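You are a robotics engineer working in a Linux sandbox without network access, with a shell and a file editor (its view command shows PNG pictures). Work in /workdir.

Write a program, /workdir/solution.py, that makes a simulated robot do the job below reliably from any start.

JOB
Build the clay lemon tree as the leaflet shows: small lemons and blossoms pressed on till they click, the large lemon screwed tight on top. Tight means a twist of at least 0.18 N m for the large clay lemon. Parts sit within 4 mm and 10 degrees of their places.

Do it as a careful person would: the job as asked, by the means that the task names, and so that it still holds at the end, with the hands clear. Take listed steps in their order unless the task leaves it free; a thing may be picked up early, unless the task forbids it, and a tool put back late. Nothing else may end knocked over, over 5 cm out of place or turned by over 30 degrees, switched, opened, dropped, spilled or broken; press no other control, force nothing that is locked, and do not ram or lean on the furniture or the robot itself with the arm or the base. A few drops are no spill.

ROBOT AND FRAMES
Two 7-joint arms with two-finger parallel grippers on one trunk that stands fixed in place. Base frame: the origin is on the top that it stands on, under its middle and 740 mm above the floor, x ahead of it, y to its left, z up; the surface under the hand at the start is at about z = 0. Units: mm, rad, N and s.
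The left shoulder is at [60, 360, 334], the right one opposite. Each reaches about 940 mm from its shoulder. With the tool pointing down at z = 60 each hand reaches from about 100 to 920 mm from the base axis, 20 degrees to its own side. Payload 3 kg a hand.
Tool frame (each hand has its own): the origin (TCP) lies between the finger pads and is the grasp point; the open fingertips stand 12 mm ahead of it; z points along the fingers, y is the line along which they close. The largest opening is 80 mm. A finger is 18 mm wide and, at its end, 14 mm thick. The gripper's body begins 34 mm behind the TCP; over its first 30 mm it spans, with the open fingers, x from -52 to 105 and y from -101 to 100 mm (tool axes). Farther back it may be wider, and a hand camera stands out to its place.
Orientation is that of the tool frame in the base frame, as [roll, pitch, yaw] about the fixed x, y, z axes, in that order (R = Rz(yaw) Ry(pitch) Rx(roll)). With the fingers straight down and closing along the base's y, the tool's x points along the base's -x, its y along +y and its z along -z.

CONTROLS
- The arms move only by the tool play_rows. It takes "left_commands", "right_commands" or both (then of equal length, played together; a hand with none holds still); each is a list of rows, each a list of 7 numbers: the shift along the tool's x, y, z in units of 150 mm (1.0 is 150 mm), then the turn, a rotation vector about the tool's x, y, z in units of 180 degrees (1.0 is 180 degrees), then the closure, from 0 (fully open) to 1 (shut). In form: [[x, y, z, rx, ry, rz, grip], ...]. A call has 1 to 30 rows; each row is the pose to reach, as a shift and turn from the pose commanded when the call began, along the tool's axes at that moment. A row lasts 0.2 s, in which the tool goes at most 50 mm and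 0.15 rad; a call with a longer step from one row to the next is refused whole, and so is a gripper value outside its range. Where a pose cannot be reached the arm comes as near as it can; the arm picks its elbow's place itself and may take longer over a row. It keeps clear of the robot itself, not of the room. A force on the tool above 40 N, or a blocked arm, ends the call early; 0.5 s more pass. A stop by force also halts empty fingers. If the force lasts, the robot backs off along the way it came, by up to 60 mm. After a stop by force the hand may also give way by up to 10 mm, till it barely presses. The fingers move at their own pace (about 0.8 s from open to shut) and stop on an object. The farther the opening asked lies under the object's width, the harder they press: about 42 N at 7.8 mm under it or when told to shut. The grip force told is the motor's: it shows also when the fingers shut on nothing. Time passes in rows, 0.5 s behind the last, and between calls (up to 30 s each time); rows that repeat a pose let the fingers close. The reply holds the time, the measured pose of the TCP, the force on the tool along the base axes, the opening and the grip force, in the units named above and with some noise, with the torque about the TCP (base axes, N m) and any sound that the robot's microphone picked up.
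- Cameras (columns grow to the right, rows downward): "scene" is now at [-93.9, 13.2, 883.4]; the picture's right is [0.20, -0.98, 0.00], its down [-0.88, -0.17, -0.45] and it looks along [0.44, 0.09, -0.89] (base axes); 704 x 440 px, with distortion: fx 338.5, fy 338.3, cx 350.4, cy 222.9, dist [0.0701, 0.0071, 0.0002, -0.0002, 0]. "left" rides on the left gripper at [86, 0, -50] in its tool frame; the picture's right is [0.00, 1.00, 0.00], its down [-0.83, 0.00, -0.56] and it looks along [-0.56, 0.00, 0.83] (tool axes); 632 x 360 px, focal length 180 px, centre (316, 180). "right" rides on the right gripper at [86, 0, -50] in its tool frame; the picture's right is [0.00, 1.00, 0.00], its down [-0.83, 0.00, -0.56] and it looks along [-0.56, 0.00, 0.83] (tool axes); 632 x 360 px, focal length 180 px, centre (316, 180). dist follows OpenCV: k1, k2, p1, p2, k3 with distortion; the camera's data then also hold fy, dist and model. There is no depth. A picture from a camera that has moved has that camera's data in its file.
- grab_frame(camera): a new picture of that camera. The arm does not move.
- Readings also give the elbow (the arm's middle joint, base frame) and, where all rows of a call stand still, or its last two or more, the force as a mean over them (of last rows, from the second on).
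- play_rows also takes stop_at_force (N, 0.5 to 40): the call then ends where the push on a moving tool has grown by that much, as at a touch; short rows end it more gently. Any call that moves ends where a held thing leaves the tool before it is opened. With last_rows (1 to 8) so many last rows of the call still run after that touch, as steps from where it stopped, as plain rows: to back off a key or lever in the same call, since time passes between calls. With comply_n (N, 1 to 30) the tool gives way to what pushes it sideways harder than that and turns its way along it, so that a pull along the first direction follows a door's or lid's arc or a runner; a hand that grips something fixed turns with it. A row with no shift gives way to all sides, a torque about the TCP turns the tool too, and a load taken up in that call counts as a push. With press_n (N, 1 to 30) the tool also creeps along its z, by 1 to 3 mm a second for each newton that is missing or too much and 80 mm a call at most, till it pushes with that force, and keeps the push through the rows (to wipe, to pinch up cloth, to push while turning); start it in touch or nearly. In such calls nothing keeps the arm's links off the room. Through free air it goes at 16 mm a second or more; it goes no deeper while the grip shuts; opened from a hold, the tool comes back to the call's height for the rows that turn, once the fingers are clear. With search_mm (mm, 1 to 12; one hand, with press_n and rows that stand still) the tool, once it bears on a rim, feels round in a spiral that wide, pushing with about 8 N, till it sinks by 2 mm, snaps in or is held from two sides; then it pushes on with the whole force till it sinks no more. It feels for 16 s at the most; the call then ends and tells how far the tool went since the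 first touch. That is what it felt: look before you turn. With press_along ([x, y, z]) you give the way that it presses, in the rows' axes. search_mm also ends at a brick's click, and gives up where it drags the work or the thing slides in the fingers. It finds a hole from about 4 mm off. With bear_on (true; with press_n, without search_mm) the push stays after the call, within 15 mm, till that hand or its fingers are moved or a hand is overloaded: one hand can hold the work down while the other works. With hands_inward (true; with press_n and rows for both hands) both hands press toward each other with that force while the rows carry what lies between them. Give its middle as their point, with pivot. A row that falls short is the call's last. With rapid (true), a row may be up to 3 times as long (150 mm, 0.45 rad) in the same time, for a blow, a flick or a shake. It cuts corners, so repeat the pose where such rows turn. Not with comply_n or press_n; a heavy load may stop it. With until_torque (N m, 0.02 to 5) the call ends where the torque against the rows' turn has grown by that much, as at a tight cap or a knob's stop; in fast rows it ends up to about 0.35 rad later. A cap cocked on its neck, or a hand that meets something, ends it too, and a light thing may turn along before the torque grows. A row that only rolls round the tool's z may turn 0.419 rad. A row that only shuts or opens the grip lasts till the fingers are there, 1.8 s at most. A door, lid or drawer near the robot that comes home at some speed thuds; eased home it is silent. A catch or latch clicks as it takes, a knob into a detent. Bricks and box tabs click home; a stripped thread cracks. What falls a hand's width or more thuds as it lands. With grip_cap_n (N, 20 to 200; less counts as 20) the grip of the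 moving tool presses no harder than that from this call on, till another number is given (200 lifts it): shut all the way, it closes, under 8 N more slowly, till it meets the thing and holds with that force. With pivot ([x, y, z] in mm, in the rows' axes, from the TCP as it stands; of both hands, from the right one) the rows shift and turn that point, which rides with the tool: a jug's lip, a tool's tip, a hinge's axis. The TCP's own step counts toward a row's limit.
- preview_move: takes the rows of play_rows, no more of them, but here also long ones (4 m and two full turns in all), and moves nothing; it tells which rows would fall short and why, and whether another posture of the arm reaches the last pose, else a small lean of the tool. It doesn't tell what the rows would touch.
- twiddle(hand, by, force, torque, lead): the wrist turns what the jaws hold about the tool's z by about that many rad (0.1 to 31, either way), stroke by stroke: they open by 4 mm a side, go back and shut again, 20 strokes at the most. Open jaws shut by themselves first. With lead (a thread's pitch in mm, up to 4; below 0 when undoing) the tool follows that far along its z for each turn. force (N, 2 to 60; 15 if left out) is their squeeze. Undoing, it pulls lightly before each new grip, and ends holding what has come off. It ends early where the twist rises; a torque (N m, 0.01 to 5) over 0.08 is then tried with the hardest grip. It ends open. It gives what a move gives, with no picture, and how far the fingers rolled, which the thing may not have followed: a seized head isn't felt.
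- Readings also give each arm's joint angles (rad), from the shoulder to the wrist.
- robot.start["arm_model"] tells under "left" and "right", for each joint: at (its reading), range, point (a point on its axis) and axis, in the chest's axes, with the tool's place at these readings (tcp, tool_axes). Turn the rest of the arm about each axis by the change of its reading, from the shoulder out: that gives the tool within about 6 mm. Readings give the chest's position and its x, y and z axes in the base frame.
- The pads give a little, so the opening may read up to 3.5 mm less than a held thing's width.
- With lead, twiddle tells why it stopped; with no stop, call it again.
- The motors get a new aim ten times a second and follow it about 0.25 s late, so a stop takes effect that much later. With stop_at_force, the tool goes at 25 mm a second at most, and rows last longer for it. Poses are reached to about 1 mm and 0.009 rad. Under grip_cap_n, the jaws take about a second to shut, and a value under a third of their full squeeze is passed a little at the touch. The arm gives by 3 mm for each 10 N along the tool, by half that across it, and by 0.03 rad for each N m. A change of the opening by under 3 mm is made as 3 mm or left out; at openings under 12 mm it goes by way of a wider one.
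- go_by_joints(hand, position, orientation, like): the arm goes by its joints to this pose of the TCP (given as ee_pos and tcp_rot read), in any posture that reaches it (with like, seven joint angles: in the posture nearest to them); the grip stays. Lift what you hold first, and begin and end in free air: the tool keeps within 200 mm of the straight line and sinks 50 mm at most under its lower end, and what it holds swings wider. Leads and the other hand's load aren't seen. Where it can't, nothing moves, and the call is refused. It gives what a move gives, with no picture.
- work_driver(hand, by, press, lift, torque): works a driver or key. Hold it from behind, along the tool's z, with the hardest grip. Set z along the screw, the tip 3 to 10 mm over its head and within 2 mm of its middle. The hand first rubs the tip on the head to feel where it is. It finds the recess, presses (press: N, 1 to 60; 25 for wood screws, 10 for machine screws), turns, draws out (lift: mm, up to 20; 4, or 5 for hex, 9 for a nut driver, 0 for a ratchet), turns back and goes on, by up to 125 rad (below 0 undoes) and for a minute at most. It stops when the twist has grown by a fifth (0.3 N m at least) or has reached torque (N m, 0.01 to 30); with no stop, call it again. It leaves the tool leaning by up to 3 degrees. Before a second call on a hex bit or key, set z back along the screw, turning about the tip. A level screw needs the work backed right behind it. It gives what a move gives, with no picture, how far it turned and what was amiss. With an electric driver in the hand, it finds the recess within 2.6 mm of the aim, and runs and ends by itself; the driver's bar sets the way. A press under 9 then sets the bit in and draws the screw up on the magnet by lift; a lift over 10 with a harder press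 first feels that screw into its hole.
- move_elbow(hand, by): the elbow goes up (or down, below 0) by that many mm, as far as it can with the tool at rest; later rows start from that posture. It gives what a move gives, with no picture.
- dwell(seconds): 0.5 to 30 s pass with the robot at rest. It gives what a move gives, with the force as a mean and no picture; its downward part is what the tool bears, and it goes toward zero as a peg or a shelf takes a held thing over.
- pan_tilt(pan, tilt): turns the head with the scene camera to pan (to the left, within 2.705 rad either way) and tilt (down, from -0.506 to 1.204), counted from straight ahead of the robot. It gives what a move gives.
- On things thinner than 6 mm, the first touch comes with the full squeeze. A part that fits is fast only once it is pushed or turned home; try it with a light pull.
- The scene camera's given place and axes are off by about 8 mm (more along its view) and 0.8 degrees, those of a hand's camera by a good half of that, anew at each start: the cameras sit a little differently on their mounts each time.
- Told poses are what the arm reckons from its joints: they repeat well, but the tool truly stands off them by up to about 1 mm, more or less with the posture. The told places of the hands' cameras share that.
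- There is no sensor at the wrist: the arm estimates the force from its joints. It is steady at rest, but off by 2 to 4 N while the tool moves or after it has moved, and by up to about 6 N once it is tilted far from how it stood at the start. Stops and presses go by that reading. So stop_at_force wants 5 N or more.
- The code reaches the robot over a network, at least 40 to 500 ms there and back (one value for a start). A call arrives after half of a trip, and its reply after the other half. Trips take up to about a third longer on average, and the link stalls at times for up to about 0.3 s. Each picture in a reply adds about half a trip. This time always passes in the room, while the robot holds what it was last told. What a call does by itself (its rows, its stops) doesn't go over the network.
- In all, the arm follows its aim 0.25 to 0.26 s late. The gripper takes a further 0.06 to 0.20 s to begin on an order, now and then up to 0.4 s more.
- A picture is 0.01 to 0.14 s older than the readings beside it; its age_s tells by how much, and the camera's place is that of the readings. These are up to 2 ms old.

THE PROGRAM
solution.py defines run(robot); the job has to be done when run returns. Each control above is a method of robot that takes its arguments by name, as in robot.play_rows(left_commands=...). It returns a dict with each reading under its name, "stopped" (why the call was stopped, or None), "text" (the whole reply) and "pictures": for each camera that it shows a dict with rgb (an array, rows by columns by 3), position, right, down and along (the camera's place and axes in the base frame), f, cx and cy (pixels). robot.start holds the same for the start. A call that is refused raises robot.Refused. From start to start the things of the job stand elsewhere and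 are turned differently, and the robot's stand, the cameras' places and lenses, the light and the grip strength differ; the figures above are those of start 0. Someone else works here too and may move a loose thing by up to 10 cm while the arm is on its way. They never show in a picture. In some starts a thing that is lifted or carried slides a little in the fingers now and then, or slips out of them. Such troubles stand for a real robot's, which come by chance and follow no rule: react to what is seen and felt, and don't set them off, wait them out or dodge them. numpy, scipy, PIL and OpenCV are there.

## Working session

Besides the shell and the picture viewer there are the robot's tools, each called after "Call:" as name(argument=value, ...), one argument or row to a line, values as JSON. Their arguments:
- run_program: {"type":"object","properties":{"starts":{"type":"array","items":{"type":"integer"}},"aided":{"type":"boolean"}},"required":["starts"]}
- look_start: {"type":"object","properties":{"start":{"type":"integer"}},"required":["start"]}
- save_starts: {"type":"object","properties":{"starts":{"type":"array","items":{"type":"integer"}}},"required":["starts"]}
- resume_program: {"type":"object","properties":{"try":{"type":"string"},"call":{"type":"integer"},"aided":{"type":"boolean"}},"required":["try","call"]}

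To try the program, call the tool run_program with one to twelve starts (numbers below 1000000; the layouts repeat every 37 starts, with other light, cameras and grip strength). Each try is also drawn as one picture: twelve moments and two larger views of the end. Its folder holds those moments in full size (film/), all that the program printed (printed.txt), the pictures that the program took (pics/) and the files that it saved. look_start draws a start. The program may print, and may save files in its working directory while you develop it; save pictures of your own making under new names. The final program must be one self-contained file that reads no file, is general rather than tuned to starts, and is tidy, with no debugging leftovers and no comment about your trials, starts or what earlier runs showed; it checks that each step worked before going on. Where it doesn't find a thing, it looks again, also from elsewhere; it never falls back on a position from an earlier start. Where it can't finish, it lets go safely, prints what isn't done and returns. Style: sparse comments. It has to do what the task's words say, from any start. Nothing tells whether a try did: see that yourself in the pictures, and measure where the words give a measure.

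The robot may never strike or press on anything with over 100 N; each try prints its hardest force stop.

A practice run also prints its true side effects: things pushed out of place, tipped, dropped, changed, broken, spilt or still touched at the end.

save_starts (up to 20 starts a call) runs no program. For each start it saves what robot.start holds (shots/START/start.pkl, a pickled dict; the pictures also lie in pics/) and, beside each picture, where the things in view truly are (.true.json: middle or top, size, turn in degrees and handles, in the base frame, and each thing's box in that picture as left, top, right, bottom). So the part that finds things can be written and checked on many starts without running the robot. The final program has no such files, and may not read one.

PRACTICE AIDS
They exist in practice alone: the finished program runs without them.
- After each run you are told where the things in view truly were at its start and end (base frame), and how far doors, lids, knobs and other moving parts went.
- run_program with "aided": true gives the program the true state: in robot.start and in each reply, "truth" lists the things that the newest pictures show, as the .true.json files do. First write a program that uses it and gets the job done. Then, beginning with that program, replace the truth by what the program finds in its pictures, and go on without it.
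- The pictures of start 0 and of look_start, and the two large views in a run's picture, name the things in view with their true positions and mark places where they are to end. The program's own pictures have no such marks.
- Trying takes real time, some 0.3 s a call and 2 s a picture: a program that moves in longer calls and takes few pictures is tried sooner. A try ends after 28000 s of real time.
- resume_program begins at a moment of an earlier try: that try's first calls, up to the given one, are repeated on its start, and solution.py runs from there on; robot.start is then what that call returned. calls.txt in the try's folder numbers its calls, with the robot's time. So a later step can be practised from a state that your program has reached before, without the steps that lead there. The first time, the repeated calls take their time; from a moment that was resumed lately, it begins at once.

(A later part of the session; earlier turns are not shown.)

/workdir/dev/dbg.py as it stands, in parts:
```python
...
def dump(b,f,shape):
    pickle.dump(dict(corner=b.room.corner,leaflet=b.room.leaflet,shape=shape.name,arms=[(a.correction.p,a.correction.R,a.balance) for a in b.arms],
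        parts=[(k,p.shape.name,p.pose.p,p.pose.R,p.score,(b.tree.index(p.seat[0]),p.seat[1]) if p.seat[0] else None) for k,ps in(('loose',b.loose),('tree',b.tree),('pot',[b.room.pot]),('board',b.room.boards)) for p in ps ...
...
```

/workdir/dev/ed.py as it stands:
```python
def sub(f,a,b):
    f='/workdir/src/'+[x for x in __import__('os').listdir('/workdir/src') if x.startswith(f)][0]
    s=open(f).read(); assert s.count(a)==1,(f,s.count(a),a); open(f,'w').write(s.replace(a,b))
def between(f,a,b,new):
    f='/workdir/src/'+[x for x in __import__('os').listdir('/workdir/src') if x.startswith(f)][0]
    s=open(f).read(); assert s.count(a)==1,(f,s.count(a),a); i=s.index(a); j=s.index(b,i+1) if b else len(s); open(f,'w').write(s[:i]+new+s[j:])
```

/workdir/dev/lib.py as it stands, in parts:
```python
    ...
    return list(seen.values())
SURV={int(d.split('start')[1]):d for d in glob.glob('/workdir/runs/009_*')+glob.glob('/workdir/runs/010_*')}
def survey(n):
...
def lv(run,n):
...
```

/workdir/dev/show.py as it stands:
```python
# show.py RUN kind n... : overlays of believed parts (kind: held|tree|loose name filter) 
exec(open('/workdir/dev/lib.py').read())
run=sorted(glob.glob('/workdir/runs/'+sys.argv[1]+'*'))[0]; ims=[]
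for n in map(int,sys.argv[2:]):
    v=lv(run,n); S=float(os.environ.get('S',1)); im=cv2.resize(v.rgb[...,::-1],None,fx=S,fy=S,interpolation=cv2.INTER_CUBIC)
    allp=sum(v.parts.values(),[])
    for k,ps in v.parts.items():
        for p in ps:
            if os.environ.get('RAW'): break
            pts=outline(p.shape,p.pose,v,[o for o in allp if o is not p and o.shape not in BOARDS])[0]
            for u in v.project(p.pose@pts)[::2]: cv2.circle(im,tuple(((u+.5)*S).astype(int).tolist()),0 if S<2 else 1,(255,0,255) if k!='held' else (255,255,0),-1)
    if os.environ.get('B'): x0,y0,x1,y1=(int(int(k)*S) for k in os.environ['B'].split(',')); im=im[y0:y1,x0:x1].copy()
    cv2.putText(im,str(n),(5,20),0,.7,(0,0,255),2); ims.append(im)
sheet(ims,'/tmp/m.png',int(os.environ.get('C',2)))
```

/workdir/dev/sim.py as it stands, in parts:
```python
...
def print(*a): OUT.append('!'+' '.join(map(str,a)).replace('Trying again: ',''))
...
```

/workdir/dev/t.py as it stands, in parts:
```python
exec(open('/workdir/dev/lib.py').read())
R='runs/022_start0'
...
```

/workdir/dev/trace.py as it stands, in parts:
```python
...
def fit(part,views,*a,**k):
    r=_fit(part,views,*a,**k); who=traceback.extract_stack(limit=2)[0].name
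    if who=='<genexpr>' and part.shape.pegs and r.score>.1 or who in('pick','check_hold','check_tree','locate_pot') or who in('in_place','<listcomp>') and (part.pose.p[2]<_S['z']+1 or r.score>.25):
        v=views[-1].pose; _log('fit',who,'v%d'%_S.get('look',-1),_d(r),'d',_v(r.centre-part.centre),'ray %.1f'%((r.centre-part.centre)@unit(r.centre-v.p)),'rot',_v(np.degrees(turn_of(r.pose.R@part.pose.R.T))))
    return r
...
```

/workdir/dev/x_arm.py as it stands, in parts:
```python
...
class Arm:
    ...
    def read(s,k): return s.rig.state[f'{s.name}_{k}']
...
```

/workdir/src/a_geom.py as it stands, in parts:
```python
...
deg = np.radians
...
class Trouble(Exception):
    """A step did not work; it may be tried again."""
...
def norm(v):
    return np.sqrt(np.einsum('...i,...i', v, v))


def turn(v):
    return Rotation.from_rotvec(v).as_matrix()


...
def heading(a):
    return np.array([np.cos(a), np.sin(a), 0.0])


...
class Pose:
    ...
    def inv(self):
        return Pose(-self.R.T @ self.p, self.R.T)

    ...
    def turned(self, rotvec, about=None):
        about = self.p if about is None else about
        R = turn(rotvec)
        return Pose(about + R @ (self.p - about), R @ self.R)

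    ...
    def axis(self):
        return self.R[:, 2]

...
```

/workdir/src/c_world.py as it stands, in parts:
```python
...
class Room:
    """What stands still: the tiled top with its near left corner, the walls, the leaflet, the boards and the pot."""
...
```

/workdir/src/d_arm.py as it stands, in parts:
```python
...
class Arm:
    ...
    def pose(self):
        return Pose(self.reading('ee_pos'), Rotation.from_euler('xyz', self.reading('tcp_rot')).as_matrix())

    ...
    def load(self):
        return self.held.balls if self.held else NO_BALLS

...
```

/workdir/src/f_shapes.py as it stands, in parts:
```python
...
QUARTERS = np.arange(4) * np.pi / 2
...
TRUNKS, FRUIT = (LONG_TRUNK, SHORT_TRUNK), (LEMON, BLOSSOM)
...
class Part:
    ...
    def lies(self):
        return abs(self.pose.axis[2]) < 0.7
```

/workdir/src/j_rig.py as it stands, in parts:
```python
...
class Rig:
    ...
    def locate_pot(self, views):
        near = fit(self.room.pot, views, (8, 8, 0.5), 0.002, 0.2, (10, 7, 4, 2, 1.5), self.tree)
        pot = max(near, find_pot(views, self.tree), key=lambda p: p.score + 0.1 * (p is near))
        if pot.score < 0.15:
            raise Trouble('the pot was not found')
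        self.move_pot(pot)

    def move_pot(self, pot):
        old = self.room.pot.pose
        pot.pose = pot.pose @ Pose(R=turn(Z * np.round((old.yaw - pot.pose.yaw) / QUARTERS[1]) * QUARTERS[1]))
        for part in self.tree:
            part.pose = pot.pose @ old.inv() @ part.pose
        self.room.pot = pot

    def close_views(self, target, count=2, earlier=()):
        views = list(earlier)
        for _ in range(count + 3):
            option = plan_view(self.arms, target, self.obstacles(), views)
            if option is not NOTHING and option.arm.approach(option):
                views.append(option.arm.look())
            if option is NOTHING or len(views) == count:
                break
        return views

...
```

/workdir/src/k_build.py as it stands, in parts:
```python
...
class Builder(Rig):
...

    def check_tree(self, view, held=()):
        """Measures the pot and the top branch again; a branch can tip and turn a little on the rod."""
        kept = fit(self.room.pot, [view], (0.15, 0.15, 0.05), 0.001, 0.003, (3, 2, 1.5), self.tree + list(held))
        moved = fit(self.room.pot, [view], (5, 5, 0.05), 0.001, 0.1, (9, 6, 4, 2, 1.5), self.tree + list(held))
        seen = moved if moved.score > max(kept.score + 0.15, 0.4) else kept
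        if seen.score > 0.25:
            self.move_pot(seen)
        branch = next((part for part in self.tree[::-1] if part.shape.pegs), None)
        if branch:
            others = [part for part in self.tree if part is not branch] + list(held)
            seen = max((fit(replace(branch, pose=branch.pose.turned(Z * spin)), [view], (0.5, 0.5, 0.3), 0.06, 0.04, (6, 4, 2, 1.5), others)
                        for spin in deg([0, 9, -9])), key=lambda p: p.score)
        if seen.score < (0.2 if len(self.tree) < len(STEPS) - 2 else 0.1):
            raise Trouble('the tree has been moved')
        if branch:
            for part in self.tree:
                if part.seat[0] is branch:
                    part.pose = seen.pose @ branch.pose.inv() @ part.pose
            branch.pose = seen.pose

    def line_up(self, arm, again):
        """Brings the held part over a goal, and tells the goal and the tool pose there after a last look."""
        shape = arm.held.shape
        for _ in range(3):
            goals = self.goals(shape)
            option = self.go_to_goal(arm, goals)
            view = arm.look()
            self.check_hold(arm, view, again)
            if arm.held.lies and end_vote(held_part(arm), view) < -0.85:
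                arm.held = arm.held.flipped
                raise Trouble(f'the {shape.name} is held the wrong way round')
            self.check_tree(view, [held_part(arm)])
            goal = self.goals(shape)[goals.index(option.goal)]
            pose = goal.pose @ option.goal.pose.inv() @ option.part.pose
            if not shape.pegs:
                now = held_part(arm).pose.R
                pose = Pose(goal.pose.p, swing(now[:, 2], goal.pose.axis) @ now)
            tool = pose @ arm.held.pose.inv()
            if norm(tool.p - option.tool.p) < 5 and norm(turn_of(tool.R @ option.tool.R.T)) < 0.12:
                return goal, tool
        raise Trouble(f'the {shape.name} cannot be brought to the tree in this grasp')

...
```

```bash
cd /workdir && grep "fit \(check_tree\|locate_pot\) v[0-9]* pot" runs/040_start49/log.txt | sed 's/ \+/ /g; s/t0 h[-0-9]* //; s/ d (.*//; s/fit check_tree//' | awk '$1>400' | paste - - | cut -c1-130 | head -30; S=1.5 python3 dev/show.py 040_start49 81 136
```

```text
 442  v74 pot(330.1 46.9 -0.8) y77.5 s0.31	 442  v74 pot(330.7 46.1 -0.8) y78.1 s0.34
 452  v75 pot(330.1 46.9 -0.8) y77.5 s0.36	 452  v75 pot(330.2 46.6 -0.8) y77.9 s0.38
 481  v81 pot(330.0 46.9 -0.8) y77.5 s0.28	 481  v81 pot(336.3 60.2 -0.8) y82.2 s0.47
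 533 fit locate_pot v92 pot(333.5 61.9 -0.9) y77.3 s0.19	 557  v96 pot(329.4 46.0 -0.2) y77.9 s0.04
 557  v96 pot(326.2 49.4 -0.2) y77.8 s0.30	 564  v97 pot(329.4 46.0 -0.2) y77.9 s0.43
 564  v97 pot(330.6 45.6 -0.2) y78.4 s0.52	 592  v103 pot(329.4 46.0 -0.2) y77.9 s0.15
 592  v103 pot(329.2 47.4 -0.2) y77.7 s0.23	 621  v108 pot(329.4 46.1 -0.2) y77.9 s0.38
 621  v108 pot(329.9 47.6 -0.2) y77.7 s0.56	 629  v109 pot(329.9 47.6 -0.2) y77.7 s0.51
 629  v109 pot(329.5 47.5 -0.2) y77.9 s0.52	 655  v113 pot(329.9 47.6 -0.2) y77.7 s0.22
 655  v113 pot(329.3 47.3 -0.2) y77.4 s0.24	 664  v114 pot(329.9 47.6 -0.2) y77.7 s0.16
 664  v114 pot(329.6 47.7 -0.2) y77.6 s0.15	 690  v119 pot(329.9 47.6 -0.2) y77.7 s0.24
 690  v119 pot(334.4 48.8 -0.2) y77.7 s0.20	 700  v120 pot(329.9 47.6 -0.2) y77.7 s0.16
 700  v120 pot(331.1 49.7 -0.2) y77.8 s0.29	 724  v124 pot(329.9 47.6 -0.2) y77.7 s0.17
 724  v124 pot(330.3 45.5 -0.2) y77.5 s0.41	 738  v125 pot(330.3 45.6 -0.2) y77.5 s0.54
 738  v125 pot(330.3 46.0 -0.2) y76.4 s0.61	 747  v126 pot(330.3 45.6 -0.2) y77.5 s0.52
 747  v126 pot(330.3 46.0 -0.2) y78.0 s0.55	 773  v130 pot(330.2 45.6 -0.2) y77.5 s0.59
 773  v130 pot(330.2 46.1 -0.2) y76.4 s0.65	 779  v131 pot(330.2 45.7 -0.2) y77.5 s0.65
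 779  v131 pot(330.5 46.2 -0.2) y76.7 s0.68	 805  v135 pot(330.3 45.7 -0.2) y77.5 s0.27
 805  v135 pot(336.8 50.5 -0.2) y77.9 s0.43	 809  v136 pot(336.8 50.5 -0.2) y77.9 s0.44
 809  v136 pot(336.7 50.3 -0.2) y78.1 s0.45	 819  v137 pot(336.7 50.5 -0.2) y77.9 s0.41
 819  v137 pot(336.5 50.4 -0.2) y77.9 s0.43	 828  v138 pot(336.7 50.5 -0.2) y77.9 s0.11
 828  v138 pot(334.8 49.2 -0.2) y77.7 s0.41	 915 fit locate_pot v153 pot(329.8 46.0 -0.2) y77.9 s0.54
1037  v183 pot(329.8 46.0 -0.2) y77.9 s0.20	1037  v183 pot(330.3 44.5 -0.2) y77.9 s0.41
```

View /tmp/m.png

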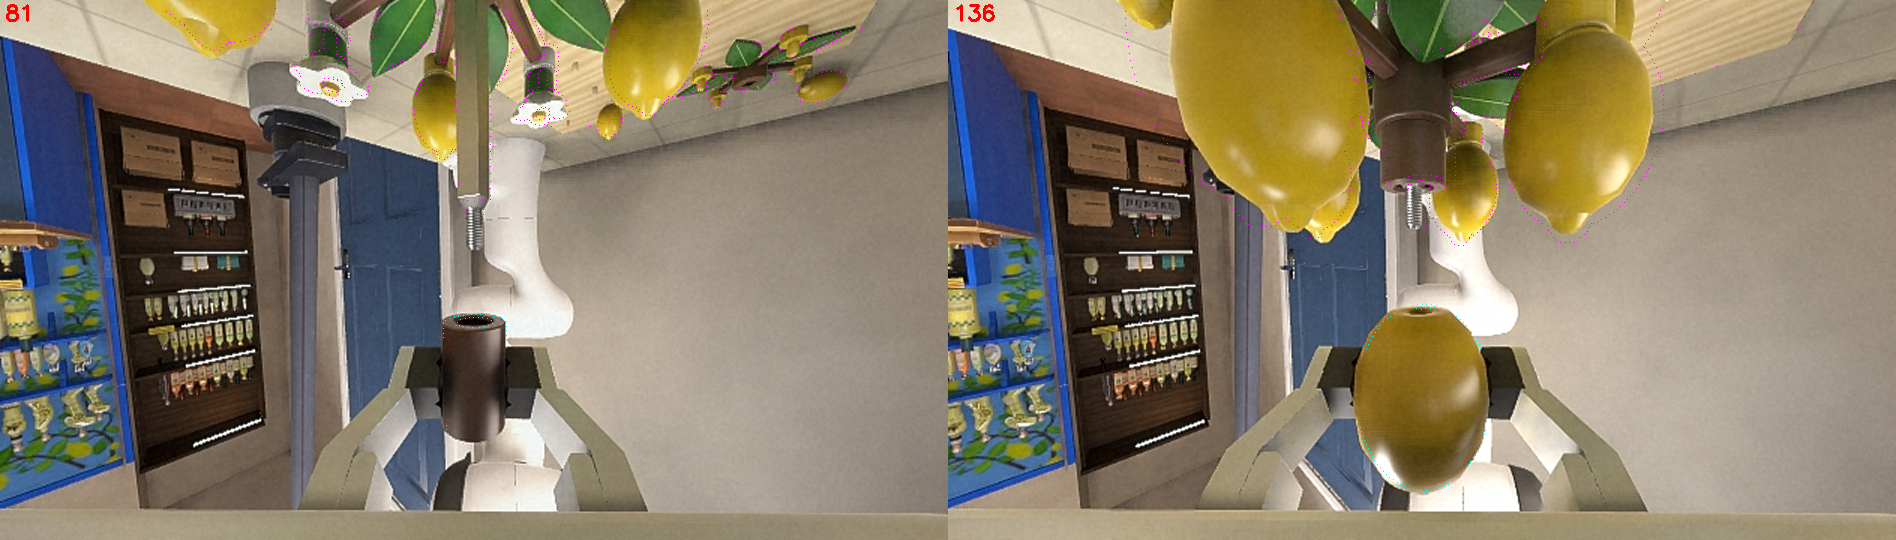

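```bash
cd /workdir && cat src/g_fit.py
```

```text
# ---------------------------------------------------------------- fitting shapes to outlines

def ramp(x, low, high):
    return np.clip((x - low) / (high - low), 0, 1)


def colour_map(view, colour):
    """How much each pixel looks like the named colour, from 0 to 1."""
    if colour not in view.maps:
        image = cv2.GaussianBlur(view.rgb.astype(np.float32), (0, 0), 0.6) * view.balance.astype(np.float32)
        r, g, b = np.moveaxis(image, -1, 0)
        _, usual_g, usual_b = np.moveaxis(view.usual * view.balance, -1, 0)
        warm, tint = (r - g) / (g + 12), (g - b) / (g + 12)
        around = cv2.resize(cv2.medianBlur(cv2.dilate(view.rgb[::4, ::4, 1], np.ones((5, 5))), 9), g.shape[::-1])
        light = g / (around + 5.0)
        view.maps[colour] = np.float32({
            'yellow': lambda: ramp(tint, 0.30, 0.52) * ramp(warm, -0.12, -0.02) * ramp(warm, 0.5, 0.38) * ramp(g, 15, 35),
            'green': lambda: ramp(-warm, 0.04, 0.18) * ramp(tint, -0.04, 0.06),
            'blue': lambda: ramp((b - r) / (b + 12), 0.15, 0.38),
            'brown': lambda: ramp(warm - 0.6 * tint, 0.0, 0.1) * ramp(light, 0.85, 0.6),
            'soil': lambda: ramp((b - r) / (b + 12), 0.3, 0.05),
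            'wood': lambda: ramp(tint + warm, 0.1, 0.22) * ramp(tint, 0.5, 0.36) * ramp(light, 0.35, 0.55),
            'white': lambda: ramp(np.abs(tint + 0.03) + np.abs(warm), 0.26, 0.1) * ramp(light, 0.4, 0.95),
            'pale': lambda: np.maximum(ramp(np.abs(tint + 0.03) + np.abs(warm), 0.3, 0.16) * ramp(b / (usual_b + 3), 1.05, 1.2),
                                       ramp((usual_g - usual_b) / (usual_g + 12) - tint, 0.04, 0.12) * ramp(np.abs(warm), 0.2, 0.12)),
            'steel': lambda: ramp(np.abs(tint) + np.abs(warm), 0.3, 0.12),
            'dark': lambda: ramp(-np.log(light + 0.02), 0, 2.5),
            'any': lambda: np.ones_like(g),
        }[colour]())
    return view.maps[colour]


def sample(image, pixels):
    return cv2.remap(image, np.float32(pixels), None, cv2.INTER_LINEAR, borderMode=cv2.BORDER_REPLICATE)


def outline(shape, pose, view, others=()):
    """Points of the shape, in its own frame, where its outline can be seen, with their normals and colours."""
    drawn = [(colour, local, pose @ local) for colour, local in shape.pieces]
    drawn += [(colour, None, other.pose @ local) for other in others for colour, local in other.shape.pieces]
    colours = np.array([colour for colour, _, _ in drawn] + [''])
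    nearness = np.array([-norm(world.mean(0) - view.pose.p) for _, _, world in drawn] + [-np.inf])
    canvas = np.full(view.rgb.shape[:2], -1, np.int16)
    found = []
    for index in np.argsort(nearness[:-1]):
        _, local, world = drawn[index]
        if view.depth(world).min() < 15:
            continue
        pixels = view.project(world)
        hull = cv2.convexHull(np.float32(pixels), returnPoints=False)[:, 0]
        cv2.fillConvexPoly(canvas, np.int32(np.round(np.clip(pixels[hull], -4e3, 4e3) * 8)), int(index), shift=3)
        if local is not None:
            ring = np.append(hull, hull[0])
            sides = np.diff(pixels[ring], axis=0)
            length = np.concatenate([[0], np.cumsum(norm(sides))])
            at = np.linspace(0, length[-1], int(np.clip(length[-1] / 1.5, 8, 240)), endpoint=False)
            k = np.searchsorted(length, at, 'right') - 1
            part = ((at - length[k]) / (length[k + 1] - length[k]))[:, None]
            found.append((local[ring[k]] * (1 - part) + local[ring[k + 1]] * part, unit(sides[k, ::-1] * (1, -1)), np.full(len(k), index)))
    if not found:
        return np.zeros((0, 3)), np.zeros((0, 2)), colours[:0]
    points, normals, owner = map(np.concatenate, zip(*found))
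    pixels = view.project(pose @ points)
    keep = view.sees(pose @ points, pixels)
    points, normals, owner, pixels = points[keep], normals[keep], owner[keep], pixels[keep]
    inner, outer = (np.round(pixels + normals * step).astype(int)[:, ::-1].T for step in (-0.8, 1.8))
    within, beyond = canvas[tuple(inner)], canvas[tuple(outer)]
    keep = ((colours[within] == colours[owner]) | (nearness[within] < nearness[owner])) & (colours[beyond] != colours[owner])
    keep &= nearness[beyond] < nearness[owner] + 6
    return points[keep], normals[keep], np.where(colours[beyond] == 'soil', 'any', colours[owner])[keep]


def find_edges(view, pixels, normals, colours, reach):
    """How far along its normal each outline point finds an edge of its colour, and how clear that edge is."""
    steps = np.arange(-reach - 2, reach + 2.01, 0.5)
    lines = pixels[:, None] + normals[:, None] * steps[:, None]
    rgb = sample(view.smooth, lines)
    slope = norm(rgb[:, 2:] - rgb[:, :-2]) / (rgb.mean((1, 2))[:, None] + 30)
    like = np.zeros(lines.shape[:2])
    for colour in set(colours):
        like[colours == colour] = sample(colour_map(view, colour), lines[colours == colour])
    inner, outer = like[:, 1:-7], like[:, 7:-1]
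    loose = np.isin(colours, ('white', 'steel', 'dark', 'any'))[:, None]
    fall = np.where(loose, inner * (1 - 0.6 * outer), inner - outer)
    here = slope[:, 3:-3]
    peak = (here >= slope[:, 2:-4]) & (here >= slope[:, 4:-2])
    strength = peak * np.maximum(fall, 0) * np.sqrt(np.minimum(here / 0.25, 2.5)) * ramp(here, 0.025, 0.07)
    best = np.argmax(strength * np.exp(-0.4 * (steps[4:-4] / reach) ** 2), 1)
    rows = np.arange(len(best))
    a, b, c = (slope[rows, best + k] for k in (2, 3, 4))
    shift = steps[4:-4][best] + 0.25 * np.clip((c - a) / np.maximum(2 * b - a - c, 1e-6), -1, 1)
    return shift, ramp(strength[rows, best], 0.05, 0.4)


def fit(part, views, shift, tilt, spin=1.0, reach=(5, 3, 1.5), others=()):
    """The part, moved till its outline lies on the edges in the views, with a score from 0 to 1.

    It is expected within about that shift (mm, by axis), tilt (rad, or sideways and up) and spin; edges are sought within the reach (mm).
    Each view may be off by a little, as the arm's own reckoning is.
    """
    shape, pose = part.shape, part.pose
    centre, level = Z * shape.waist, level_frame(pose).R
    scales = np.array([view.f / max(view.depth(part.centre), 30) for view in views])
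    offsets = np.zeros((len(views), 2))
    stiffness = np.diag(np.concatenate([np.full(6, 0.02), np.full(offsets.size, 8.0 if len(views) > 1 else 1e6)]))

    def strain(at):
        twist = level.T @ turn_of(at.R @ part.pose.R.T)
        return np.concatenate([(at @ centre - part.centre) / shift, twist[:2] / tilt, twist[2:] / spin])

    def pixels_of(at, points, k):
        return views[k].project(at @ points) + offsets[k] * scales[k]

    def misses(at):
        return np.concatenate([(pixels_of(at, points, k) * normals).sum(1) - edge for k, points, normals, edge, *_ in seen])

    def nudged(step):
        return pose.turned(step[:3] / 30, pose @ centre).moved(step[3:6])

    for distance in reach:
        seen = []
        for k, view in enumerate(views):
            points, normals, colours = outline(shape, pose, view, others)
            if len(points):
                pixels, width = pixels_of(pose, points, k), np.clip(np.round(distance * scales[k]), 2, 24)
                found, weight = find_edges(view, pixels, normals, colours, width)
                sway = np.zeros((len(points), offsets.size))
                sway[:, 2 * k:2 * k + 2] = normals * scales[k]
                seen.append((k, points, normals, (pixels * normals).sum(1) + found, weight, np.full(len(found), width), sway))
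        if not seen:
            return Part(shape, pose)
        weight, width, sway = (np.concatenate([s[k] for s in seen]) for k in (4, 5, 6))
        miss, off = misses(pose), strain(pose)
        trials = [nudged(step) for step in np.eye(6) * 0.05]
        J = np.column_stack([(misses(t) - miss) / 0.05 for t in trials] + [sway])
        K = np.column_stack([(strain(t) - off) / 0.05 for t in trials] + [np.zeros((6, offsets.size))])
        pull = K.T @ off + stiffness @ np.append(np.zeros(6), offsets)
        step = np.zeros(len(pull))
        for tolerance in (0.8, 0.45, 0.25, 0.25):
            trust = weight / (1 + ((miss + J @ step) / (width * tolerance)) ** 2) ** 2
            step = -np.linalg.solve(J.T * trust @ J + K.T @ K + stiffness, J.T * trust @ miss + pull)
        pose = nudged(step)
        offsets += step[6:].reshape(-1, 2)
    return Part(shape, pose, float(np.sum(weight * np.exp(-0.5 * (misses(pose) / 0.7) ** 2)) / (len(weight) + 10)))
```

```bash
cd /workdir && cp src/k_build.py /tmp/k_old.py && python3 - <<'E'
exec(open('dev/ed.py').read())
sub('f',"""        return abs(self.pose.axis[2]) < 0.7
""","""        return abs(self.pose.axis[2]) < 0.7


def joined(parts):
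    \"\"\"The parts as one rigid thing, in the frame of the first.\"\"\"
    first = parts[0]
    pieces = [(colour, first.pose.inv() @ part.pose @ points) for part in parts for colour, points in part.shape.pieces]
    return Part(replace(first.shape, pieces=pieces), first.pose)


def move_together(parts, pose):
    \"\"\"Gives the first of the parts that pose; the others go with it.\"\"\"
    change = pose @ parts[0].pose.inv()
    for part in parts:
        moved = change @ part.pose
        part.pose = Pose(moved.p, Rotation.from_matrix(moved.R).as_matrix())
""")
between('k',"    def check_tree(self","    def line_up(self",'''    def fit_tree(self, view, pot_pose, held):
        """Copies of the pot and the tree's parts with the top branch fitted to the view, and how well they all match it."""
        parts = [replace(part) for part in [self.room.pot] + self.tree]
        move_together(parts, pot_pose)
        for branch in [part for part in self.tree if part.shape.pegs][-1:]:
            crown = [copy for copy, part in zip(parts[1:], self.tree) if branch in (part, part.seat[0])]
            whole, others = joined(crown), [part for part in parts[1:] if part not in crown] + held
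            fits = [fit(replace(whole, pose=whole.pose.turned(Z * spin)), [view], (0.5, 0.5, 0.3), 0.06, 0.04, (6, 4, 2, 1.5), others)
                    for spin in deg([0, 9, -9])]
            move_together(crown, max(fits, key=lambda p: p.score).pose)
        return parts, fit(joined(parts), [view], 0.15, 0.001, 0.003, (2, 1.5), held).score

    def check_tree(self, view, held=()):
        """Measures the pot and the top branch again; a branch can tip and turn a little on the rod."""
        parts, held = [self.room.pot] + self.tree, list(held)
        pots = [fit(parts[0], [view], (0.15, 0.15, 0.05), 0.001, 0.003, (3, 2, 1.5), self.tree + held),
                fit(joined(parts), [view], (5, 5, 0.05), 0.001, 0.1, (9, 6, 4, 2, 1.5), held)]
        kept, moved = (self.fit_tree(view, pot.pose, held) for pot in pots)
        seen, score = moved if moved[1] > max(kept[1] + 0.12, 0.35) else kept
        if score < 0.15:
            raise Trouble('the tree has been moved')
        for part, copy in zip(parts, seen):
            part.pose = copy.pose

''')
E
cat > dev/t_tree.py <<'E'
# t_tree.py RUNS.. : old and new check_tree on saved views, with and without a false belief
import sys; A=sys.argv[1:]
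exec(open('/workdir/dev/lib.py').read()); import re
ns=dict(globals()); exec(open('/tmp/k_old.py').read(),ns); OLD=ns['Builder'].check_tree
def setup(v,shift,yaw):
    b=Builder.__new__(Builder); b.room=Room(); b.room.pot=replace(v.parts['pot'][0]); b.tree=[replace(p) for p in v.parts.get('tree',[])]; br=None
    for p in b.tree:
        if p.shape.pegs: br=p
        elif p.shape in FRUIT: p.seat=(br,0)
    move_together([b.room.pot]+b.tree,b.room.pot.pose.moved(shift).turned(Z*yaw)); return b
def errs(b,tr):
    pot=[t for t in tr if 'pot' in t['name']]; e=norm(b.room.pot.pose.p[:2]-pot[0]['centre'][:2]) if pot else np.nan
    C=np.array([t['centre'] for t in tr if 'lemon' in t['name'] or 'blossom' in t['name']]).reshape(-1,3); br=[p for p in b.tree if p.shape.pegs][-1:]; f=[]
    for p in b.tree:
        if br and p.seat[0] is br[0] and len(C):
            d=C-p.pose@(Z*p.shape.height/2); d=d[norm(d).argmin()]
            if norm(d)<18: f.append(norm(d[:2]))
    tb=[t for t in tr if br and br[0].shape.name.split()[0] in t['name'] and 'branch' in t['name']]
    return e,np.mean(f) if f else np.nan, norm((br[0].pose@(Z*10)-tb[0]['centre'])[:2]) if tb else np.nan
rnd=np.random.default_rng(0); out=[]; SC=[]
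_ft=Builder.fit_tree
def ft(s,*a): r=_ft(s,*a); SC.append(r[1]); return r
Builder.fit_tree=ft
for run in sum([sorted(glob.glob('/workdir/runs/'+a+'*')) for a in A[1:]],[]):
    ids=sorted({int(x) for x in re.findall(r'fit check_tree v(\d+)',open(run+'/log.txt').read())})
    for n in ids:
        v=lv(run,n); tr=v.d['truth']; tr=tr['things'] if isinstance(tr,dict) else tr
        for off in (0,5,40):
            if off==40 and rnd.random()>.2 or off==5 and rnd.random()>.4: continue
            sh=heading(rnd.uniform(0,7))*off; yaw=rnd.normal(0,.02)*(off>0); row=[]
            for f in (OLD,Builder.check_tree):
                b=setup(v,sh,yaw); t=time.time()
                try: f(b,v,v.parts.get('held',[])); row+=[*errs(b,tr),0]
                except Exception as e:
                    if 'moved' not in str(e): raise
                    row+=[np.nan]*3+[1]
            out.append((run.split('/')[-1],n,len(b.tree),off,*row,*SC[-2:],time.time()-t))
pickle.dump(out,open(A[0],'wb'))
E
cat > dev/t_tree2.py <<'E'
import pickle,numpy as np,sys
o=sum([pickle.load(open(f,'rb')) for f in sys.argv[1:]],[]); a=np.array([r[1:] for r in o],float); np.set_printoptions(precision=2,suppress=True,linewidth=170)
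for off in (0,5,40):
    m=a[a[:,2]==off]; print('off',off,len(m),'time',m[:,-1].mean().round(2),'kept',np.percentile(m[:,-3],[0,1,5,50,95,100]),'gain',np.percentile(m[:,-2]-m[:,-3],[5,25,50,95,99,100]))
    for name,k in (('old',3),('new',7)): print('  ',name,'raised',m[:,k+3].sum(),*[f'{w} {np.nanpercentile(m[:,k+i],[50,90,99,100])}' for i,w in enumerate(('pot','fruit','branch')) if np.isfinite(m[:,k+i]).any()])
for r in o:
    if r[3]==0 and (r[8]>2.5 or r[9]>2.5 or r[11]): print(r[:3],np.array(r[4:]))
E
(timeout 570 python3 dev/t_tree.py /tmp/t1.pkl 040_start49 037_start35 040_start56 & timeout 570 python3 dev/t_tree.py /tmp/t2.pkl 037_start78 040_start105 040_start39; wait); python3 dev/t_tree2.py /tmp/t1.pkl /tmp/t2.pkl
```

```text
off 0 215 time 0.37 kept [0.19 0.24 0.3  0.6  0.75 0.81] gain [-0.02 -0.    0.01  0.15  0.23  0.26]
   old raised 2.0 pot [1.13 2.14 8.69 8.99] fruit [1.01 2.3  5.41 8.05] branch [0.85 1.75 3.9  4.78]
   new raised 0.0 pot [0.94 2.   8.16 8.98] fruit [0.9  1.56 2.29 3.01] branch [0.78 1.54 2.45 2.66]
off 5 64 time 0.36 kept [0.04 0.04 0.15 0.45 0.64 0.71] gain [0.   0.03 0.08 0.57 0.78 0.79]
   old raised 0.0 pot [ 4.75  6.12  9.66 13.09] fruit [ 1.47  7.17  9.97 10.35] branch [ 1.25  5.08  9.38 10.26]
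   new raised 1.0 pot [ 3.53  5.64  9.72 13.08] fruit [0.92 1.5  2.4  2.45] branch [0.87 1.55 2.1  2.2 ]
off 40 47 time 0.34 kept [0.   0.   0.01 0.06 0.09 0.13] gain [-0.01 -0.    0.    0.02  0.14  0.24]
   old raised 47.0
   new raised 47.0
('040_start49', 136, 17) [8.98 2.97 2.83 0.   8.98 0.27 0.65 0.   0.39 0.37 0.46]
('040_start49', 137, 17) [8.97 2.96 2.52 0.   8.97 0.53 0.6  0.   0.36 0.35 0.45]
('040_start49', 138, 18) [6.67 1.29 1.04 0.   8.95 0.88 0.86 0.   0.29 0.33 0.45]
('037_start35', 115, 13) [2.54 1.7  1.35 0.   2.54 1.84 1.43 0.   0.38 0.4  0.41]
('040_start56', 36, 4) [3.31 2.3  1.43 0.   3.31 2.5  1.42 0.   0.65 0.64 0.29]
('040_start56', 40, 4) [3.31 0.83 0.26 0.   3.29 0.84 0.32 0.   0.6  0.61 0.41]
('040_start56', 41, 5) [3.31 1.03 0.23 0.   3.22 0.93 0.2  0.   0.61 0.61 0.43]
('040_start56', 45, 5) [3.24 1.01 1.03 0.   3.24 1.11 1.03 0.   0.71 0.7  0.38]
('040_start56', 46, 6) [3.18 1.28 1.66 0.   3.18 1.4  1.7  0.   0.72 0.72 0.37]
('040_start56', 50, 6) [2.19 1.39 1.37 0.   3.2  1.31 1.22 0.   0.56 0.58 0.32]
('040_start105', 100, 15) [1.63 2.86 2.41 0.   1.63 3.01 2.45 0.   0.66 0.68 0.36]
('040_start105', 110, 15) [1.52 2.78 1.61 0.   2.71 1.64 2.62 0.   0.28 0.43 0.43]
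```

```bash
cd /workdir && python3 - <<'E'
exec(open('dev/ed.py').read())
sub('k',"""        return parts, fit(joined(parts), [view], 0.15, 0.001, 0.003, (2, 1.5), held).score
""","""        off_rod = max(norm((part.pose.p - pot_pose.p)[:2]) for part in crown[:1] + parts[:1])
        return parts, fit(joined(parts), [view], 0.15, 0.001, 0.003, (2, 1.5), held).score, off_rod
""")
sub('k',"""        parts = [replace(part) for part in [self.room.pot] + self.tree]
""","""        parts, crown = [replace(part) for part in [self.room.pot] + self.tree], []
""")
sub('k',"""        seen, score = moved if moved[1] > max(kept[1] + 0.12, 0.35) else kept
""","""        seen, score, _ = moved if moved[1] > max(kept[1] + 0.12 - 0.05 * (kept[2] - moved[2]), 0.25) else kept
""")
E
(timeout 570 python3 dev/t_tree.py /tmp/t1.pkl 040_start49 037_start35 040_start56 036_start32 035_start21 & timeout 570 python3 dev/t_tree.py /tmp/t2.pkl 037_start78 040_start105 040_start39 036_start0 040_start69; wait); python3 dev/t_tree2.py /tmp/t1.pkl /tmp/t2.pkl
```

```text
off 0 356 time 0.37 kept [0.19 0.25 0.34 0.59 0.75 0.81] gain [-0.02 -0.    0.    0.15  0.23  0.28]
   old raised 2.0 pot [0.88 1.88 6.2  8.99] fruit [0.94 1.78 3.47 8.05] branch [0.76 1.64 3.07 4.78]
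   new raised 0.0 pot [0.81 1.75 3.3  8.97] fruit [0.83 1.52 2.24 3.01] branch [0.73 1.46 2.29 2.66]
off 5 112 time 0.37 kept [0.04 0.06 0.18 0.46 0.65 0.71] gain [0.   0.03 0.07 0.42 0.76 0.79]
   old raised 0.0 pot [ 4.74  5.97  7.93 13.09] fruit [ 1.33  7.12 10.37 10.69] branch [ 1.14  4.43  8.59 10.26]
   new raised 0.0 pot [1.1  2.48 7.42 7.99] fruit [0.85 1.41 2.16 2.69] branch [0.84 1.47 2.19 2.25]
off 40 75 time 0.36 kept [0.   0.   0.02 0.06 0.1  0.13] gain [-0.01 -0.    0.01  0.02  0.08  0.24]
   old raised 75.0
   new raised 75.0
('040_start49', 136, 17) [8.98 2.97 2.83 0.   5.48 0.22 0.67 0.   0.39 0.37 0.45]
('040_start49', 137, 17) [8.97 2.96 2.52 0.   8.97 0.53 0.6  0.   0.36 0.35 0.44]
('040_start49', 138, 18) [6.67 1.29 1.04 0.   6.85 0.5  0.67 0.   0.29 0.33 0.45]
('037_start35', 115, 13) [2.54 1.7  1.35 0.   2.54 1.84 1.43 0.   0.38 0.4  0.41]
('040_start56', 36, 4) [3.31 2.3  1.43 0.   3.31 2.5  1.42 0.   0.65 0.64 0.29]
('040_start56', 40, 4) [3.31 0.83 0.26 0.   3.29 0.84 0.32 0.   0.6  0.61 0.41]
('040_start56', 41, 5) [3.31 1.03 0.23 0.   3.22 0.93 0.2  0.   0.61 0.61 0.41]
('040_start56', 45, 5) [3.24 1.01 1.03 0.   3.24 1.11 1.03 0.   0.71 0.7  0.36]
('040_start56', 46, 6) [3.18 1.28 1.66 0.   3.18 1.4  1.7  0.   0.72 0.72 0.38]
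('040_start56', 50, 6) [2.19 1.39 1.37 0.   3.2  1.31 1.22 0.   0.56 0.58 0.34]
('040_start105', 100, 15) [1.63 2.86 2.41 0.   1.63 3.01 2.45 0.   0.66 0.68 0.35]
('040_start105', 110, 15) [1.52 2.78 1.61 0.   2.71 1.64 2.62 0.   0.28 0.43 0.43]
('040_start39', 93, 14) [0.34 1.5  1.45 0.   1.73 2.58 2.1  0.   0.37 0.47 0.4 ]
('036_start0', 145, 18) [2.55 2.12 1.82 0.   2.55 1.51 1.64 0.   0.47 0.51 0.45]
```

```bash
cd /workdir && python3 - <<'E'
exec(open('dev/ed.py').read())
sub('k',"""        off_rod = max(norm((part.pose.p - pot_pose.p)[:2]) for part in crown[:1] + parts[:1])
""","""            off_rod = norm((crown[0].pose.p - pot_pose.p)[:2])
""")
sub('k',"parts, crown = [replace(part) for part in [self.room.pot] + self.tree], []","parts, off_rod = [replace(part) for part in [self.room.pot] + self.tree], 0.0")
sub('k','''"""Copies of the pot and the tree's parts with the top branch fitted to the view, and how well they all match it."""''','''"""Copies of the pot and the tree's parts with the top branch fitted to the view, their score, and the hub's miss."""''')
between('j',"        self.move_pot(pot)\n","    def close_views",'''        quarters = np.round((self.room.pot.pose.yaw - pot.pose.yaw) / QUARTERS[1])
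        move_together([self.room.pot] + self.tree, pot.pose @ Pose(R=turn(Z * quarters * QUARTERS[1])))

''')
E
grep -n "move_pot\|pot.score" src/*.py; cat src/i_find.py src/e_calib.py
```

```text
src/j_rig.py:100:        if pot.score < 0.15:

# ---------------------------------------------------------------- finding things

CELL = 3.0
GRID = np.stack(np.meshgrid(np.arange(-180, 690, CELL), np.arange(-690, 690, CELL), [0.0], indexing='ij'), -1)[:, :, 0]


def white_balance(views):
    """Gains that make the tiles of the table grey."""
    spots = GRID[75:215:3, 90:370:3]
    rgb = np.vstack([sample(cv2.blur(v.smooth, (3, 3)), v.project(spots))[v.sees(spots)] for v in views]) + 1
    tints = np.log(rgb / rgb[:, 1:2])
    mode = np.array([np.percentile(tints[:, 0], 35), 0, np.percentile(tints[:, 2], 65)])
    for width in np.linspace(0.08, 0.03, 12):
        mode = np.average(tints, 0, np.exp(-0.5 * (norm(tints - mode) / width) ** 2) + 1e-12)
    return np.exp(-mode)


def disc(radius):
    return cv2.getStructuringElement(cv2.MORPH_ELLIPSE, (2 * radius + 1,) * 2)


def mosaic(views, colour, z, inset=False, votes=0.7):
    """What that share of the views agree on at the cells of the plane z: the colour, or the mm to its nearest edge."""
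    points, layers = GRID + Z * z, []
    for view in views:
        pixels = view.project(points)
        if inset:
            if (colour, inset) not in view.maps:
                mask = cv2.morphologyEx(np.uint8(colour_map(view, colour) > 0.4), cv2.MORPH_CLOSE, disc(3 if colour == 'pale' else 1))
                view.maps[colour, inset] = cv2.distanceTransform(np.uint8(ndimage.binary_fill_holes(mask)), cv2.DIST_L2, 5)
            layer = sample(view.maps[colour, inset], pixels) * view.depth(points) / view.f
        else:
            layer = sample(colour_map(view, colour), pixels)
        layers.append(np.where(view.sees(points, pixels), layer, np.inf))
    layers = np.sort(layers, 0)
    count = np.isfinite(layers).sum(0)
    rank = np.clip(count * (1 - votes), 0, len(views) - 1).astype(int)
    return np.float32(np.where(count >= min(2, len(views)), np.take_along_axis(layers, rank[None], 0)[0], 0))


def find_corner(views):
    """The near edge and the left edge of the tiled top."""
    tiles = mosaic(views, 'steel', 0.0) - 0.5
    x, y = GRID[:, 0, 0], GRID[0, :, 1]
    across = tiles[x < 100][:, (np.abs(y) > 90) & (np.abs(y) < 240)].mean(1)
    along = tiles[(x > 250) & (x < 550)][:, y > 330].mean(0)
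    return np.array([x[np.cumsum(across).argmin()], y[y > 330][np.cumsum(along).argmax()], 0.0])


def find_leaflet(views, room):
    """Where the two sides of the leaflet are along the wall, from the steps in brightness there."""
    y, z = np.meshgrid(GRID[0, :, 1], np.arange(15, 180, 8))
    points, steps = np.stack([room.corner[0] + 602 + 0.61 * z, y, z], -1), 0
    for view in views:
        light, seen = np.log(sample(view.smooth, view.project(points))[..., 2] + 5), view.sees(points)
        steps += (np.clip(light[:, 4:] - light[:, :-4], -0.2, 0.2) * (seen[:, 4:] & seen[:, :-4])).sum(0)
    steps, width = ndimage.gaussian_filter1d(steps, 2), round(LEAFLET_WIDTH / CELL)
    right = y[0, 2 + np.argmax(np.minimum(steps[:-width], -steps[width:]))]
    return right - 6, right + LEAFLET_WIDTH + 6


def best_match(views, shape, heights, yaws, allowed=True, votes=0.7):
    """The level pose at which the shape, seen from above, best matches the mosaics of these colours."""
    half = int(norm(shape.half[:2]) / CELL) + 3
    layers = {colour: mosaic(views, colour, z, votes=votes) * allowed for colour, z in heights.items()}
    best = -np.inf, None
    for yaw in yaws:
        canvas = np.full((2 * half + 1,) * 2, -1, np.int16)
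        for index, (_, points) in enumerate(shape.pieces):
            cv2.fillConvexPoly(canvas, cv2.convexHull(np.int32((spun(points, yaw)[:, 1::-1] / CELL + half) * 8)), index, shift=3)
        colours = np.array([colour for colour, _ in shape.pieces] + [''])[canvas]
        score = 0
        for colour, layer in layers.items():
            wanted = np.uint8(colours == colour)
            score = score + cv2.filter2D(np.float32(layer), -1, 1.5 * wanted - 0.5 * cv2.dilate(wanted, disc(3)), borderType=cv2.BORDER_CONSTANT)
        if score.max() > best[0]:
            best = score.max(), Pose(GRID[np.unravel_index(score.argmax(), score.shape)], turn(Z * yaw))
    return best[1]


def find_pot(views, others=()):
    pose = best_match(views, POT, {'blue': POT_TOP}, deg(np.arange(0, 90, 5)), GRID[..., 0] > 100, 0.4 if len(others) > 1 else 0.7)
    return fit(Part(POT, pose), views, (8, 8, 0.5), 0.002, 0.2, (6, 4, 2, 1.5), others)


def find_boards(views, room):
    found = []
    for shape, side in zip(BOARDS, (1, -1)):
        allowed = (side * (GRID[..., 1] - room.corner[1] + 600) > 0) & (room.wall_distance(GRID + Z * BOARD_TOP) > 0)
        pose = best_match(views, shape, {'wood': BOARD_TOP}, deg(np.arange(-32, 33, 2)), allowed)
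        found.append(fit(Part(shape, pose), views, (6, 6, 0.2), 0.001, 0.05, (6, 4, 3)))
    return found


def rest_pose(shape, spot, tilt, bearing, share=0.5):
    """The part with that share of its height over the spot and its lowest point at the spot's height."""
    R = turn(Z * bearing) @ turn(Y * deg(tilt))
    return Pose(spot - R[:, 2] * shape.height * share * (X + Y) - Z * (shape.points @ R[2]).min(), R)


def nearby(part, others):
    return [other for other in others if norm(other.centre - part.centre) < 40 + part.shape.half.max() + other.shape.half.max()]


def end_vote(part, view):
    """How well the view bears out which end of a lemon has the nub and which the hole; below zero it speaks against."""
    shape, vote = part.shape, 0.0
    if shape not in (LEMON, BIG_LEMON) or not view.sees(part.pose @ (Z * [[0], [shape.waist], [shape.height]])).all():
        return vote
    skin = np.median(sample(view.smooth, view.project(part.pose @ lathe([(8, shape.waist + k) for k in (-10, 0, 10)]))[None])[..., 1])
    for sign, pose in ((1, part.pose), (-1, part.flipped.pose)):
        nub, hole = (pose @ lathe(rings, sides=12) for rings in ([(1.2, shape.height - 2)], [(1.5, 0), (3, 0), (4.5, 0.5), (6, 1)]))
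        facing = unit(part.centre - view.pose.p) @ pose.axis
        hole = hole[unit(hole - part.centre) @ unit(view.pose.p - part.centre) > min(0.5, facing - 0.1)]
        dark = ramp(np.percentile(sample(view.smooth, view.project(hole)[None])[..., 1], 10) / skin, 0.75, 0.5)
        yellow = sample(colour_map(view, 'yellow'), view.project(nub)[None]).mean()
        vote += sign * (ramp(abs(facing), 0.6, 0.35) * (yellow - 0.5) + ramp(facing, 0.33, 0.6) * (2 * dark - 1))
    return vote


def identify(shape, spot, views, others=(), guesses=(), share=0.47):
    """The best fit among the ways in which the shape may rest on that spot."""
    guesses = list(guesses)
    for tilt in shape.tilts:
        if tilt % 180:
            bearings = np.arange(4 if tilt == 90 else 8) * np.pi / 4
        else:
            bearings = deg([0, 24, 48] if shape is BLOSSOM else [0])
        guesses += [rest_pose(shape, spot, tilt, bearing, share) for bearing in bearings]
    views = sorted((v for v in views if v.sees(spot + Z * 15)), key=lambda v: norm(v.pose.p - spot))[:7]
    others = nearby(Part(shape, guesses[0]), others)
    rough = sorted((fit(Part(shape, pose), views[:4], (6, 6, 2), 0.25, 0.5, (7, 4), others) for pose in guesses), key=lambda p: -p.score)
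    best = max((fit(part, views, (4, 4, 1.5), 0.2, 0.5, (3, 2, 1.5), others) for part in rough[:4]), key=lambda p: p.score)
    if best.lies and sum(end_vote(best, view) for view in views) < 0:
        return fit(best.flipped, views, (3, 3, 1.5), 0.2, 0.5, (3, 2, 1.5), others)
    return best


def settle(part, views, room, others):
    """The part resting flat on the table or a board, if it looks much the same that way."""
    shape, axis = part.shape, part.pose.axis
    tilt = deg(min(shape.tilts, key=lambda t: abs(deg(t) - part.tilt)))
    R = swing(axis, unit(axis * (X + Y)) * np.sin(tilt) + Z * np.cos(tilt)) @ part.pose.R
    lowest = (shape.points @ R[2]).min()
    pose = Pose((part.centre - R[:, 2] * shape.waist) * (X + Y) + Z * (room.floor(part.centre) - lowest), R)
    for sink in (0.15, 1.5):
        flat = fit(Part(shape, pose), views, (3, 3, sink), (0.2 if 0 < tilt < 3 else 0.002, 0.002), 0.2, (3, 2, 1.5), others)
        if flat.score > part.score - 0.06 and angle(flat.pose.axis, axis) < 0.25:
            return flat
    points = part.pose @ shape.points
    return replace(part, pose=part.pose.moved(Z * max(room.floor(points).min() - points[:, 2].min(), 0)))


SURE = 0.45
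# Colour, its heights, share of the views that show it, least radius, shapes, and where on them it lies.
SIGNS = [('yellow', (16, 24, 31), 0.7, 7.0, (LEMON, BIG_LEMON), 0.45), ('brown', (10, 20), 0.7, 4.0, TRUNKS, 0.5),
         ('pale', (12, 20, 29), 0.45, 4.0, (BLOSSOM,), 0.9), ('green', (8, 16), 0.3, 3.2, (BLOSSOM,), 0.25)]


def overlap(a, b):
    return ball_gaps(a.balls[None, :, :3], a.balls[:, 3], b.balls)[0] < -7


def sightings(views, shapes, allowed, floor, taken, count):
    """Fits of the shapes at the places in the allowed cells where their colours show; floor tells the cells' heights."""
    found = []
    for colour, heights, votes, least, kinds, share in SIGNS:
        kinds = [shape for shape in kinds if shape in shapes]
        if kinds:
            strength = cv2.GaussianBlur(np.max([mosaic(views, colour, floor.min() + z, True, votes) for z in heights], 0), (0, 0), 0.7)
            peaks = allowed & (strength > least) & (strength < 4 * least) & (strength == cv2.dilate(strength, disc(4)))
            spots = (GRID + Z * floor[..., None])[peaks][np.argsort(-strength[peaks])]
            spots = [spot for spot in spots if np.all(norm(taken[:, :2] - spot[:2]) - taken[:, 3] > 5)]
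            found += [identify(shape, spot, views, share=share) for spot in spots[:count] for shape in kinds]
    return found


def find_parts(views, room, tree, known, last_seen):
    """The known loose parts and the further ones that the views show: where they were last seen, on the table, or on the pot and the tree."""
    found = [part for part in known if part.score > SURE]

    def lacking():
        return [shape for shape, count in KIT.items() for _ in range(count - sum(part.shape is shape for part in found + tree))]

    def take(candidates):
        for part in sorted(candidates, key=lambda p: -p.score):
            if part.shape in lacking() and part.score > 0.26 and not any(overlap(part, p) for p in found + tree):
                found.append(part)

    x, y = GRID[..., 0], np.abs(GRID[..., 1]) - 360
    free = (room.distance(GRID + Z * 20) > 4) & (np.hypot(x - 60, y) > 72) & ((x > 92) | (np.abs(y) > 95))
    free &= (np.hypot(x - 10, y + 360) > 55) & (x > room.corner[0] + 12)
    for shape in (BIG_BRANCH, SMALL_BRANCH):
        if shape in lacking():
            pose = best_match(views, shape, {'green': 10, 'yellow': 18}, deg(np.arange(0, 90, 5)), free)
            take([fit(Part(shape, pose.moved(Z * room.floor(pose.p))), views, (6, 6, 5), 0.1, 0.2, (7, 5, 3, 2, 1.5))])
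    taken = np.vstack([NO_BALLS] + [part.balls for part in found])
    again = [fit(part, views, 1.5, 0.05, 0.1, (3, 2, 1.5)) for part in last_seen if part.shape in lacking()]
    take(known + again + sightings(views, lacking(), free, room.floor(GRID), taken, len(lacking()) + 10))
    taken = np.vstack([NO_BALLS] + [part.balls - (0, 0, 0, 4) for part in tree if part.shape in FRUIT])
    for reach, z in [(POT_HALF + 15, POT_TOP)] + [(part.shape.half[0], part.pose.p[2] + 5) for part in tree if part.shape.pegs]:
        strays = sightings(views, lacking(), norm(GRID - room.pot.pose.p) < reach, np.full(free.shape, z), taken, 3)
        take([replace(part, score=part.score - 0.15) for part in strays])
    return found

# ---------------------------------------------------------------- hand cameras

def hand_screens(tool, gap):
    """Corners of the parts of a hand that stand in its own camera's picture."""
    middles, halves, rounding = hand_boxes(gap)
    fingers = [middles[i] + CORNERS * (halves[i] + rounding[i] + 0.4) for i in range(-6, 0)]
    return [tool @ corners for corners in fingers + [brick((0, -101, -40), (20, 101, -33))]]


def features(view):
    grey = cv2.cvtColor(view.rgb, cv2.COLOR_RGB2GRAY)
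    grey = cv2.normalize(cv2.GaussianBlur(grey, (0, 0), 0.5), None, 0, 255, cv2.NORM_MINMAX)
    sift = cv2.SIFT_create(1500, contrastThreshold=0.015, enable_precise_upscale=True)
    points, looks = sift.detectAndCompute(grey, cv2.erode(np.uint8(view.cover > 0), np.ones((21, 21), np.uint8)))
    if looks is None or len(points) < 2:
        return np.zeros((0, 2)), None
    return np.array([k.pt for k in points]), np.sqrt(looks / looks.sum(1, keepdims=True))


def calibrate(views):
    """How the camera truly sits on its mount, from the same spots seen in several pictures."""
    found = [features(v) for v in views]
    first, second, rays = [], [], []
    for i, j in itertools.combinations([k for k, f in enumerate(found) if f[1] is not None], 2):
        for best, rival in cv2.BFMatcher().knnMatch(found[i][1], found[j][1], k=2):
            if best.distance < 0.8 * rival.distance:
                first.append(i)
                second.append(j)
                rays.append([(*(found[k][0][n] - views[k].centre) / views[k].f, 1) for k, n in ((i, best.queryIdx), (j, best.trainIdx))])
    if len(rays) < 60:
        raise Trouble('too few spots to calibrate the camera')
    first, second, rays = np.array(first), np.array(second), np.array(rays)
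    spread = np.concatenate([[0.01] * 3, [5.0] * 3, np.tile([0.0008] * 3 + [0.35] * 3, len(views))])

    def misses(x):
        shifts = (x * spread).reshape(-1, 6)
        mount, *own = [Pose(s[3:], turn(s[:3])) for s in shifts]
        poses = [v.told @ mount @ o for v, o in zip(views, own)]
        p, R = np.array([c.p for c in poses]), np.array([c.R for c in poses])
        a, b = np.einsum('nij,nj->ni', R[first], rays[:, 0]), np.einsum('nij,nj->ni', R[second], rays[:, 1])
        base = p[second] - p[first]
        slope_a = np.einsum('nij,ni->nj', R[first], np.cross(b, base))[:, :2]
        slope_b = np.einsum('nij,ni->nj', R[second], np.cross(base, a))[:, :2]
        return (a * np.cross(b, base)).sum(1) / np.hypot(norm(slope_a), norm(slope_b)) * views[0].f

    x = np.zeros(len(spread))
    for gate in (10, 6, 3, 1.5, 1, 0.8, 0.8):
        miss = misses(x)
        weight = (np.abs(miss) < 2 * gate) / np.sqrt(1 + (3 * miss / gate) ** 2) / max(gate / 2, 0.6)
        J = np.column_stack([(misses(x + d) - miss) / 0.01 for d in np.eye(len(x)) * 0.01]) * weight[:, None]
        x -= np.linalg.solve(J.T @ J + np.eye(len(x)), J.T @ (miss * weight) + x)
    agreeing = np.abs(misses(x)) < 0.8
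    doubt = np.sqrt(np.diag(np.linalg.inv(J.T @ J + np.eye(len(x))))) * spread
    if agreeing.sum() < 50:
        raise Trouble('the pictures do not agree on the camera')
    shift = (x * spread)[:6]
    return Pose(shift[3:], turn(shift[:3])), doubt[3:6].max()
```

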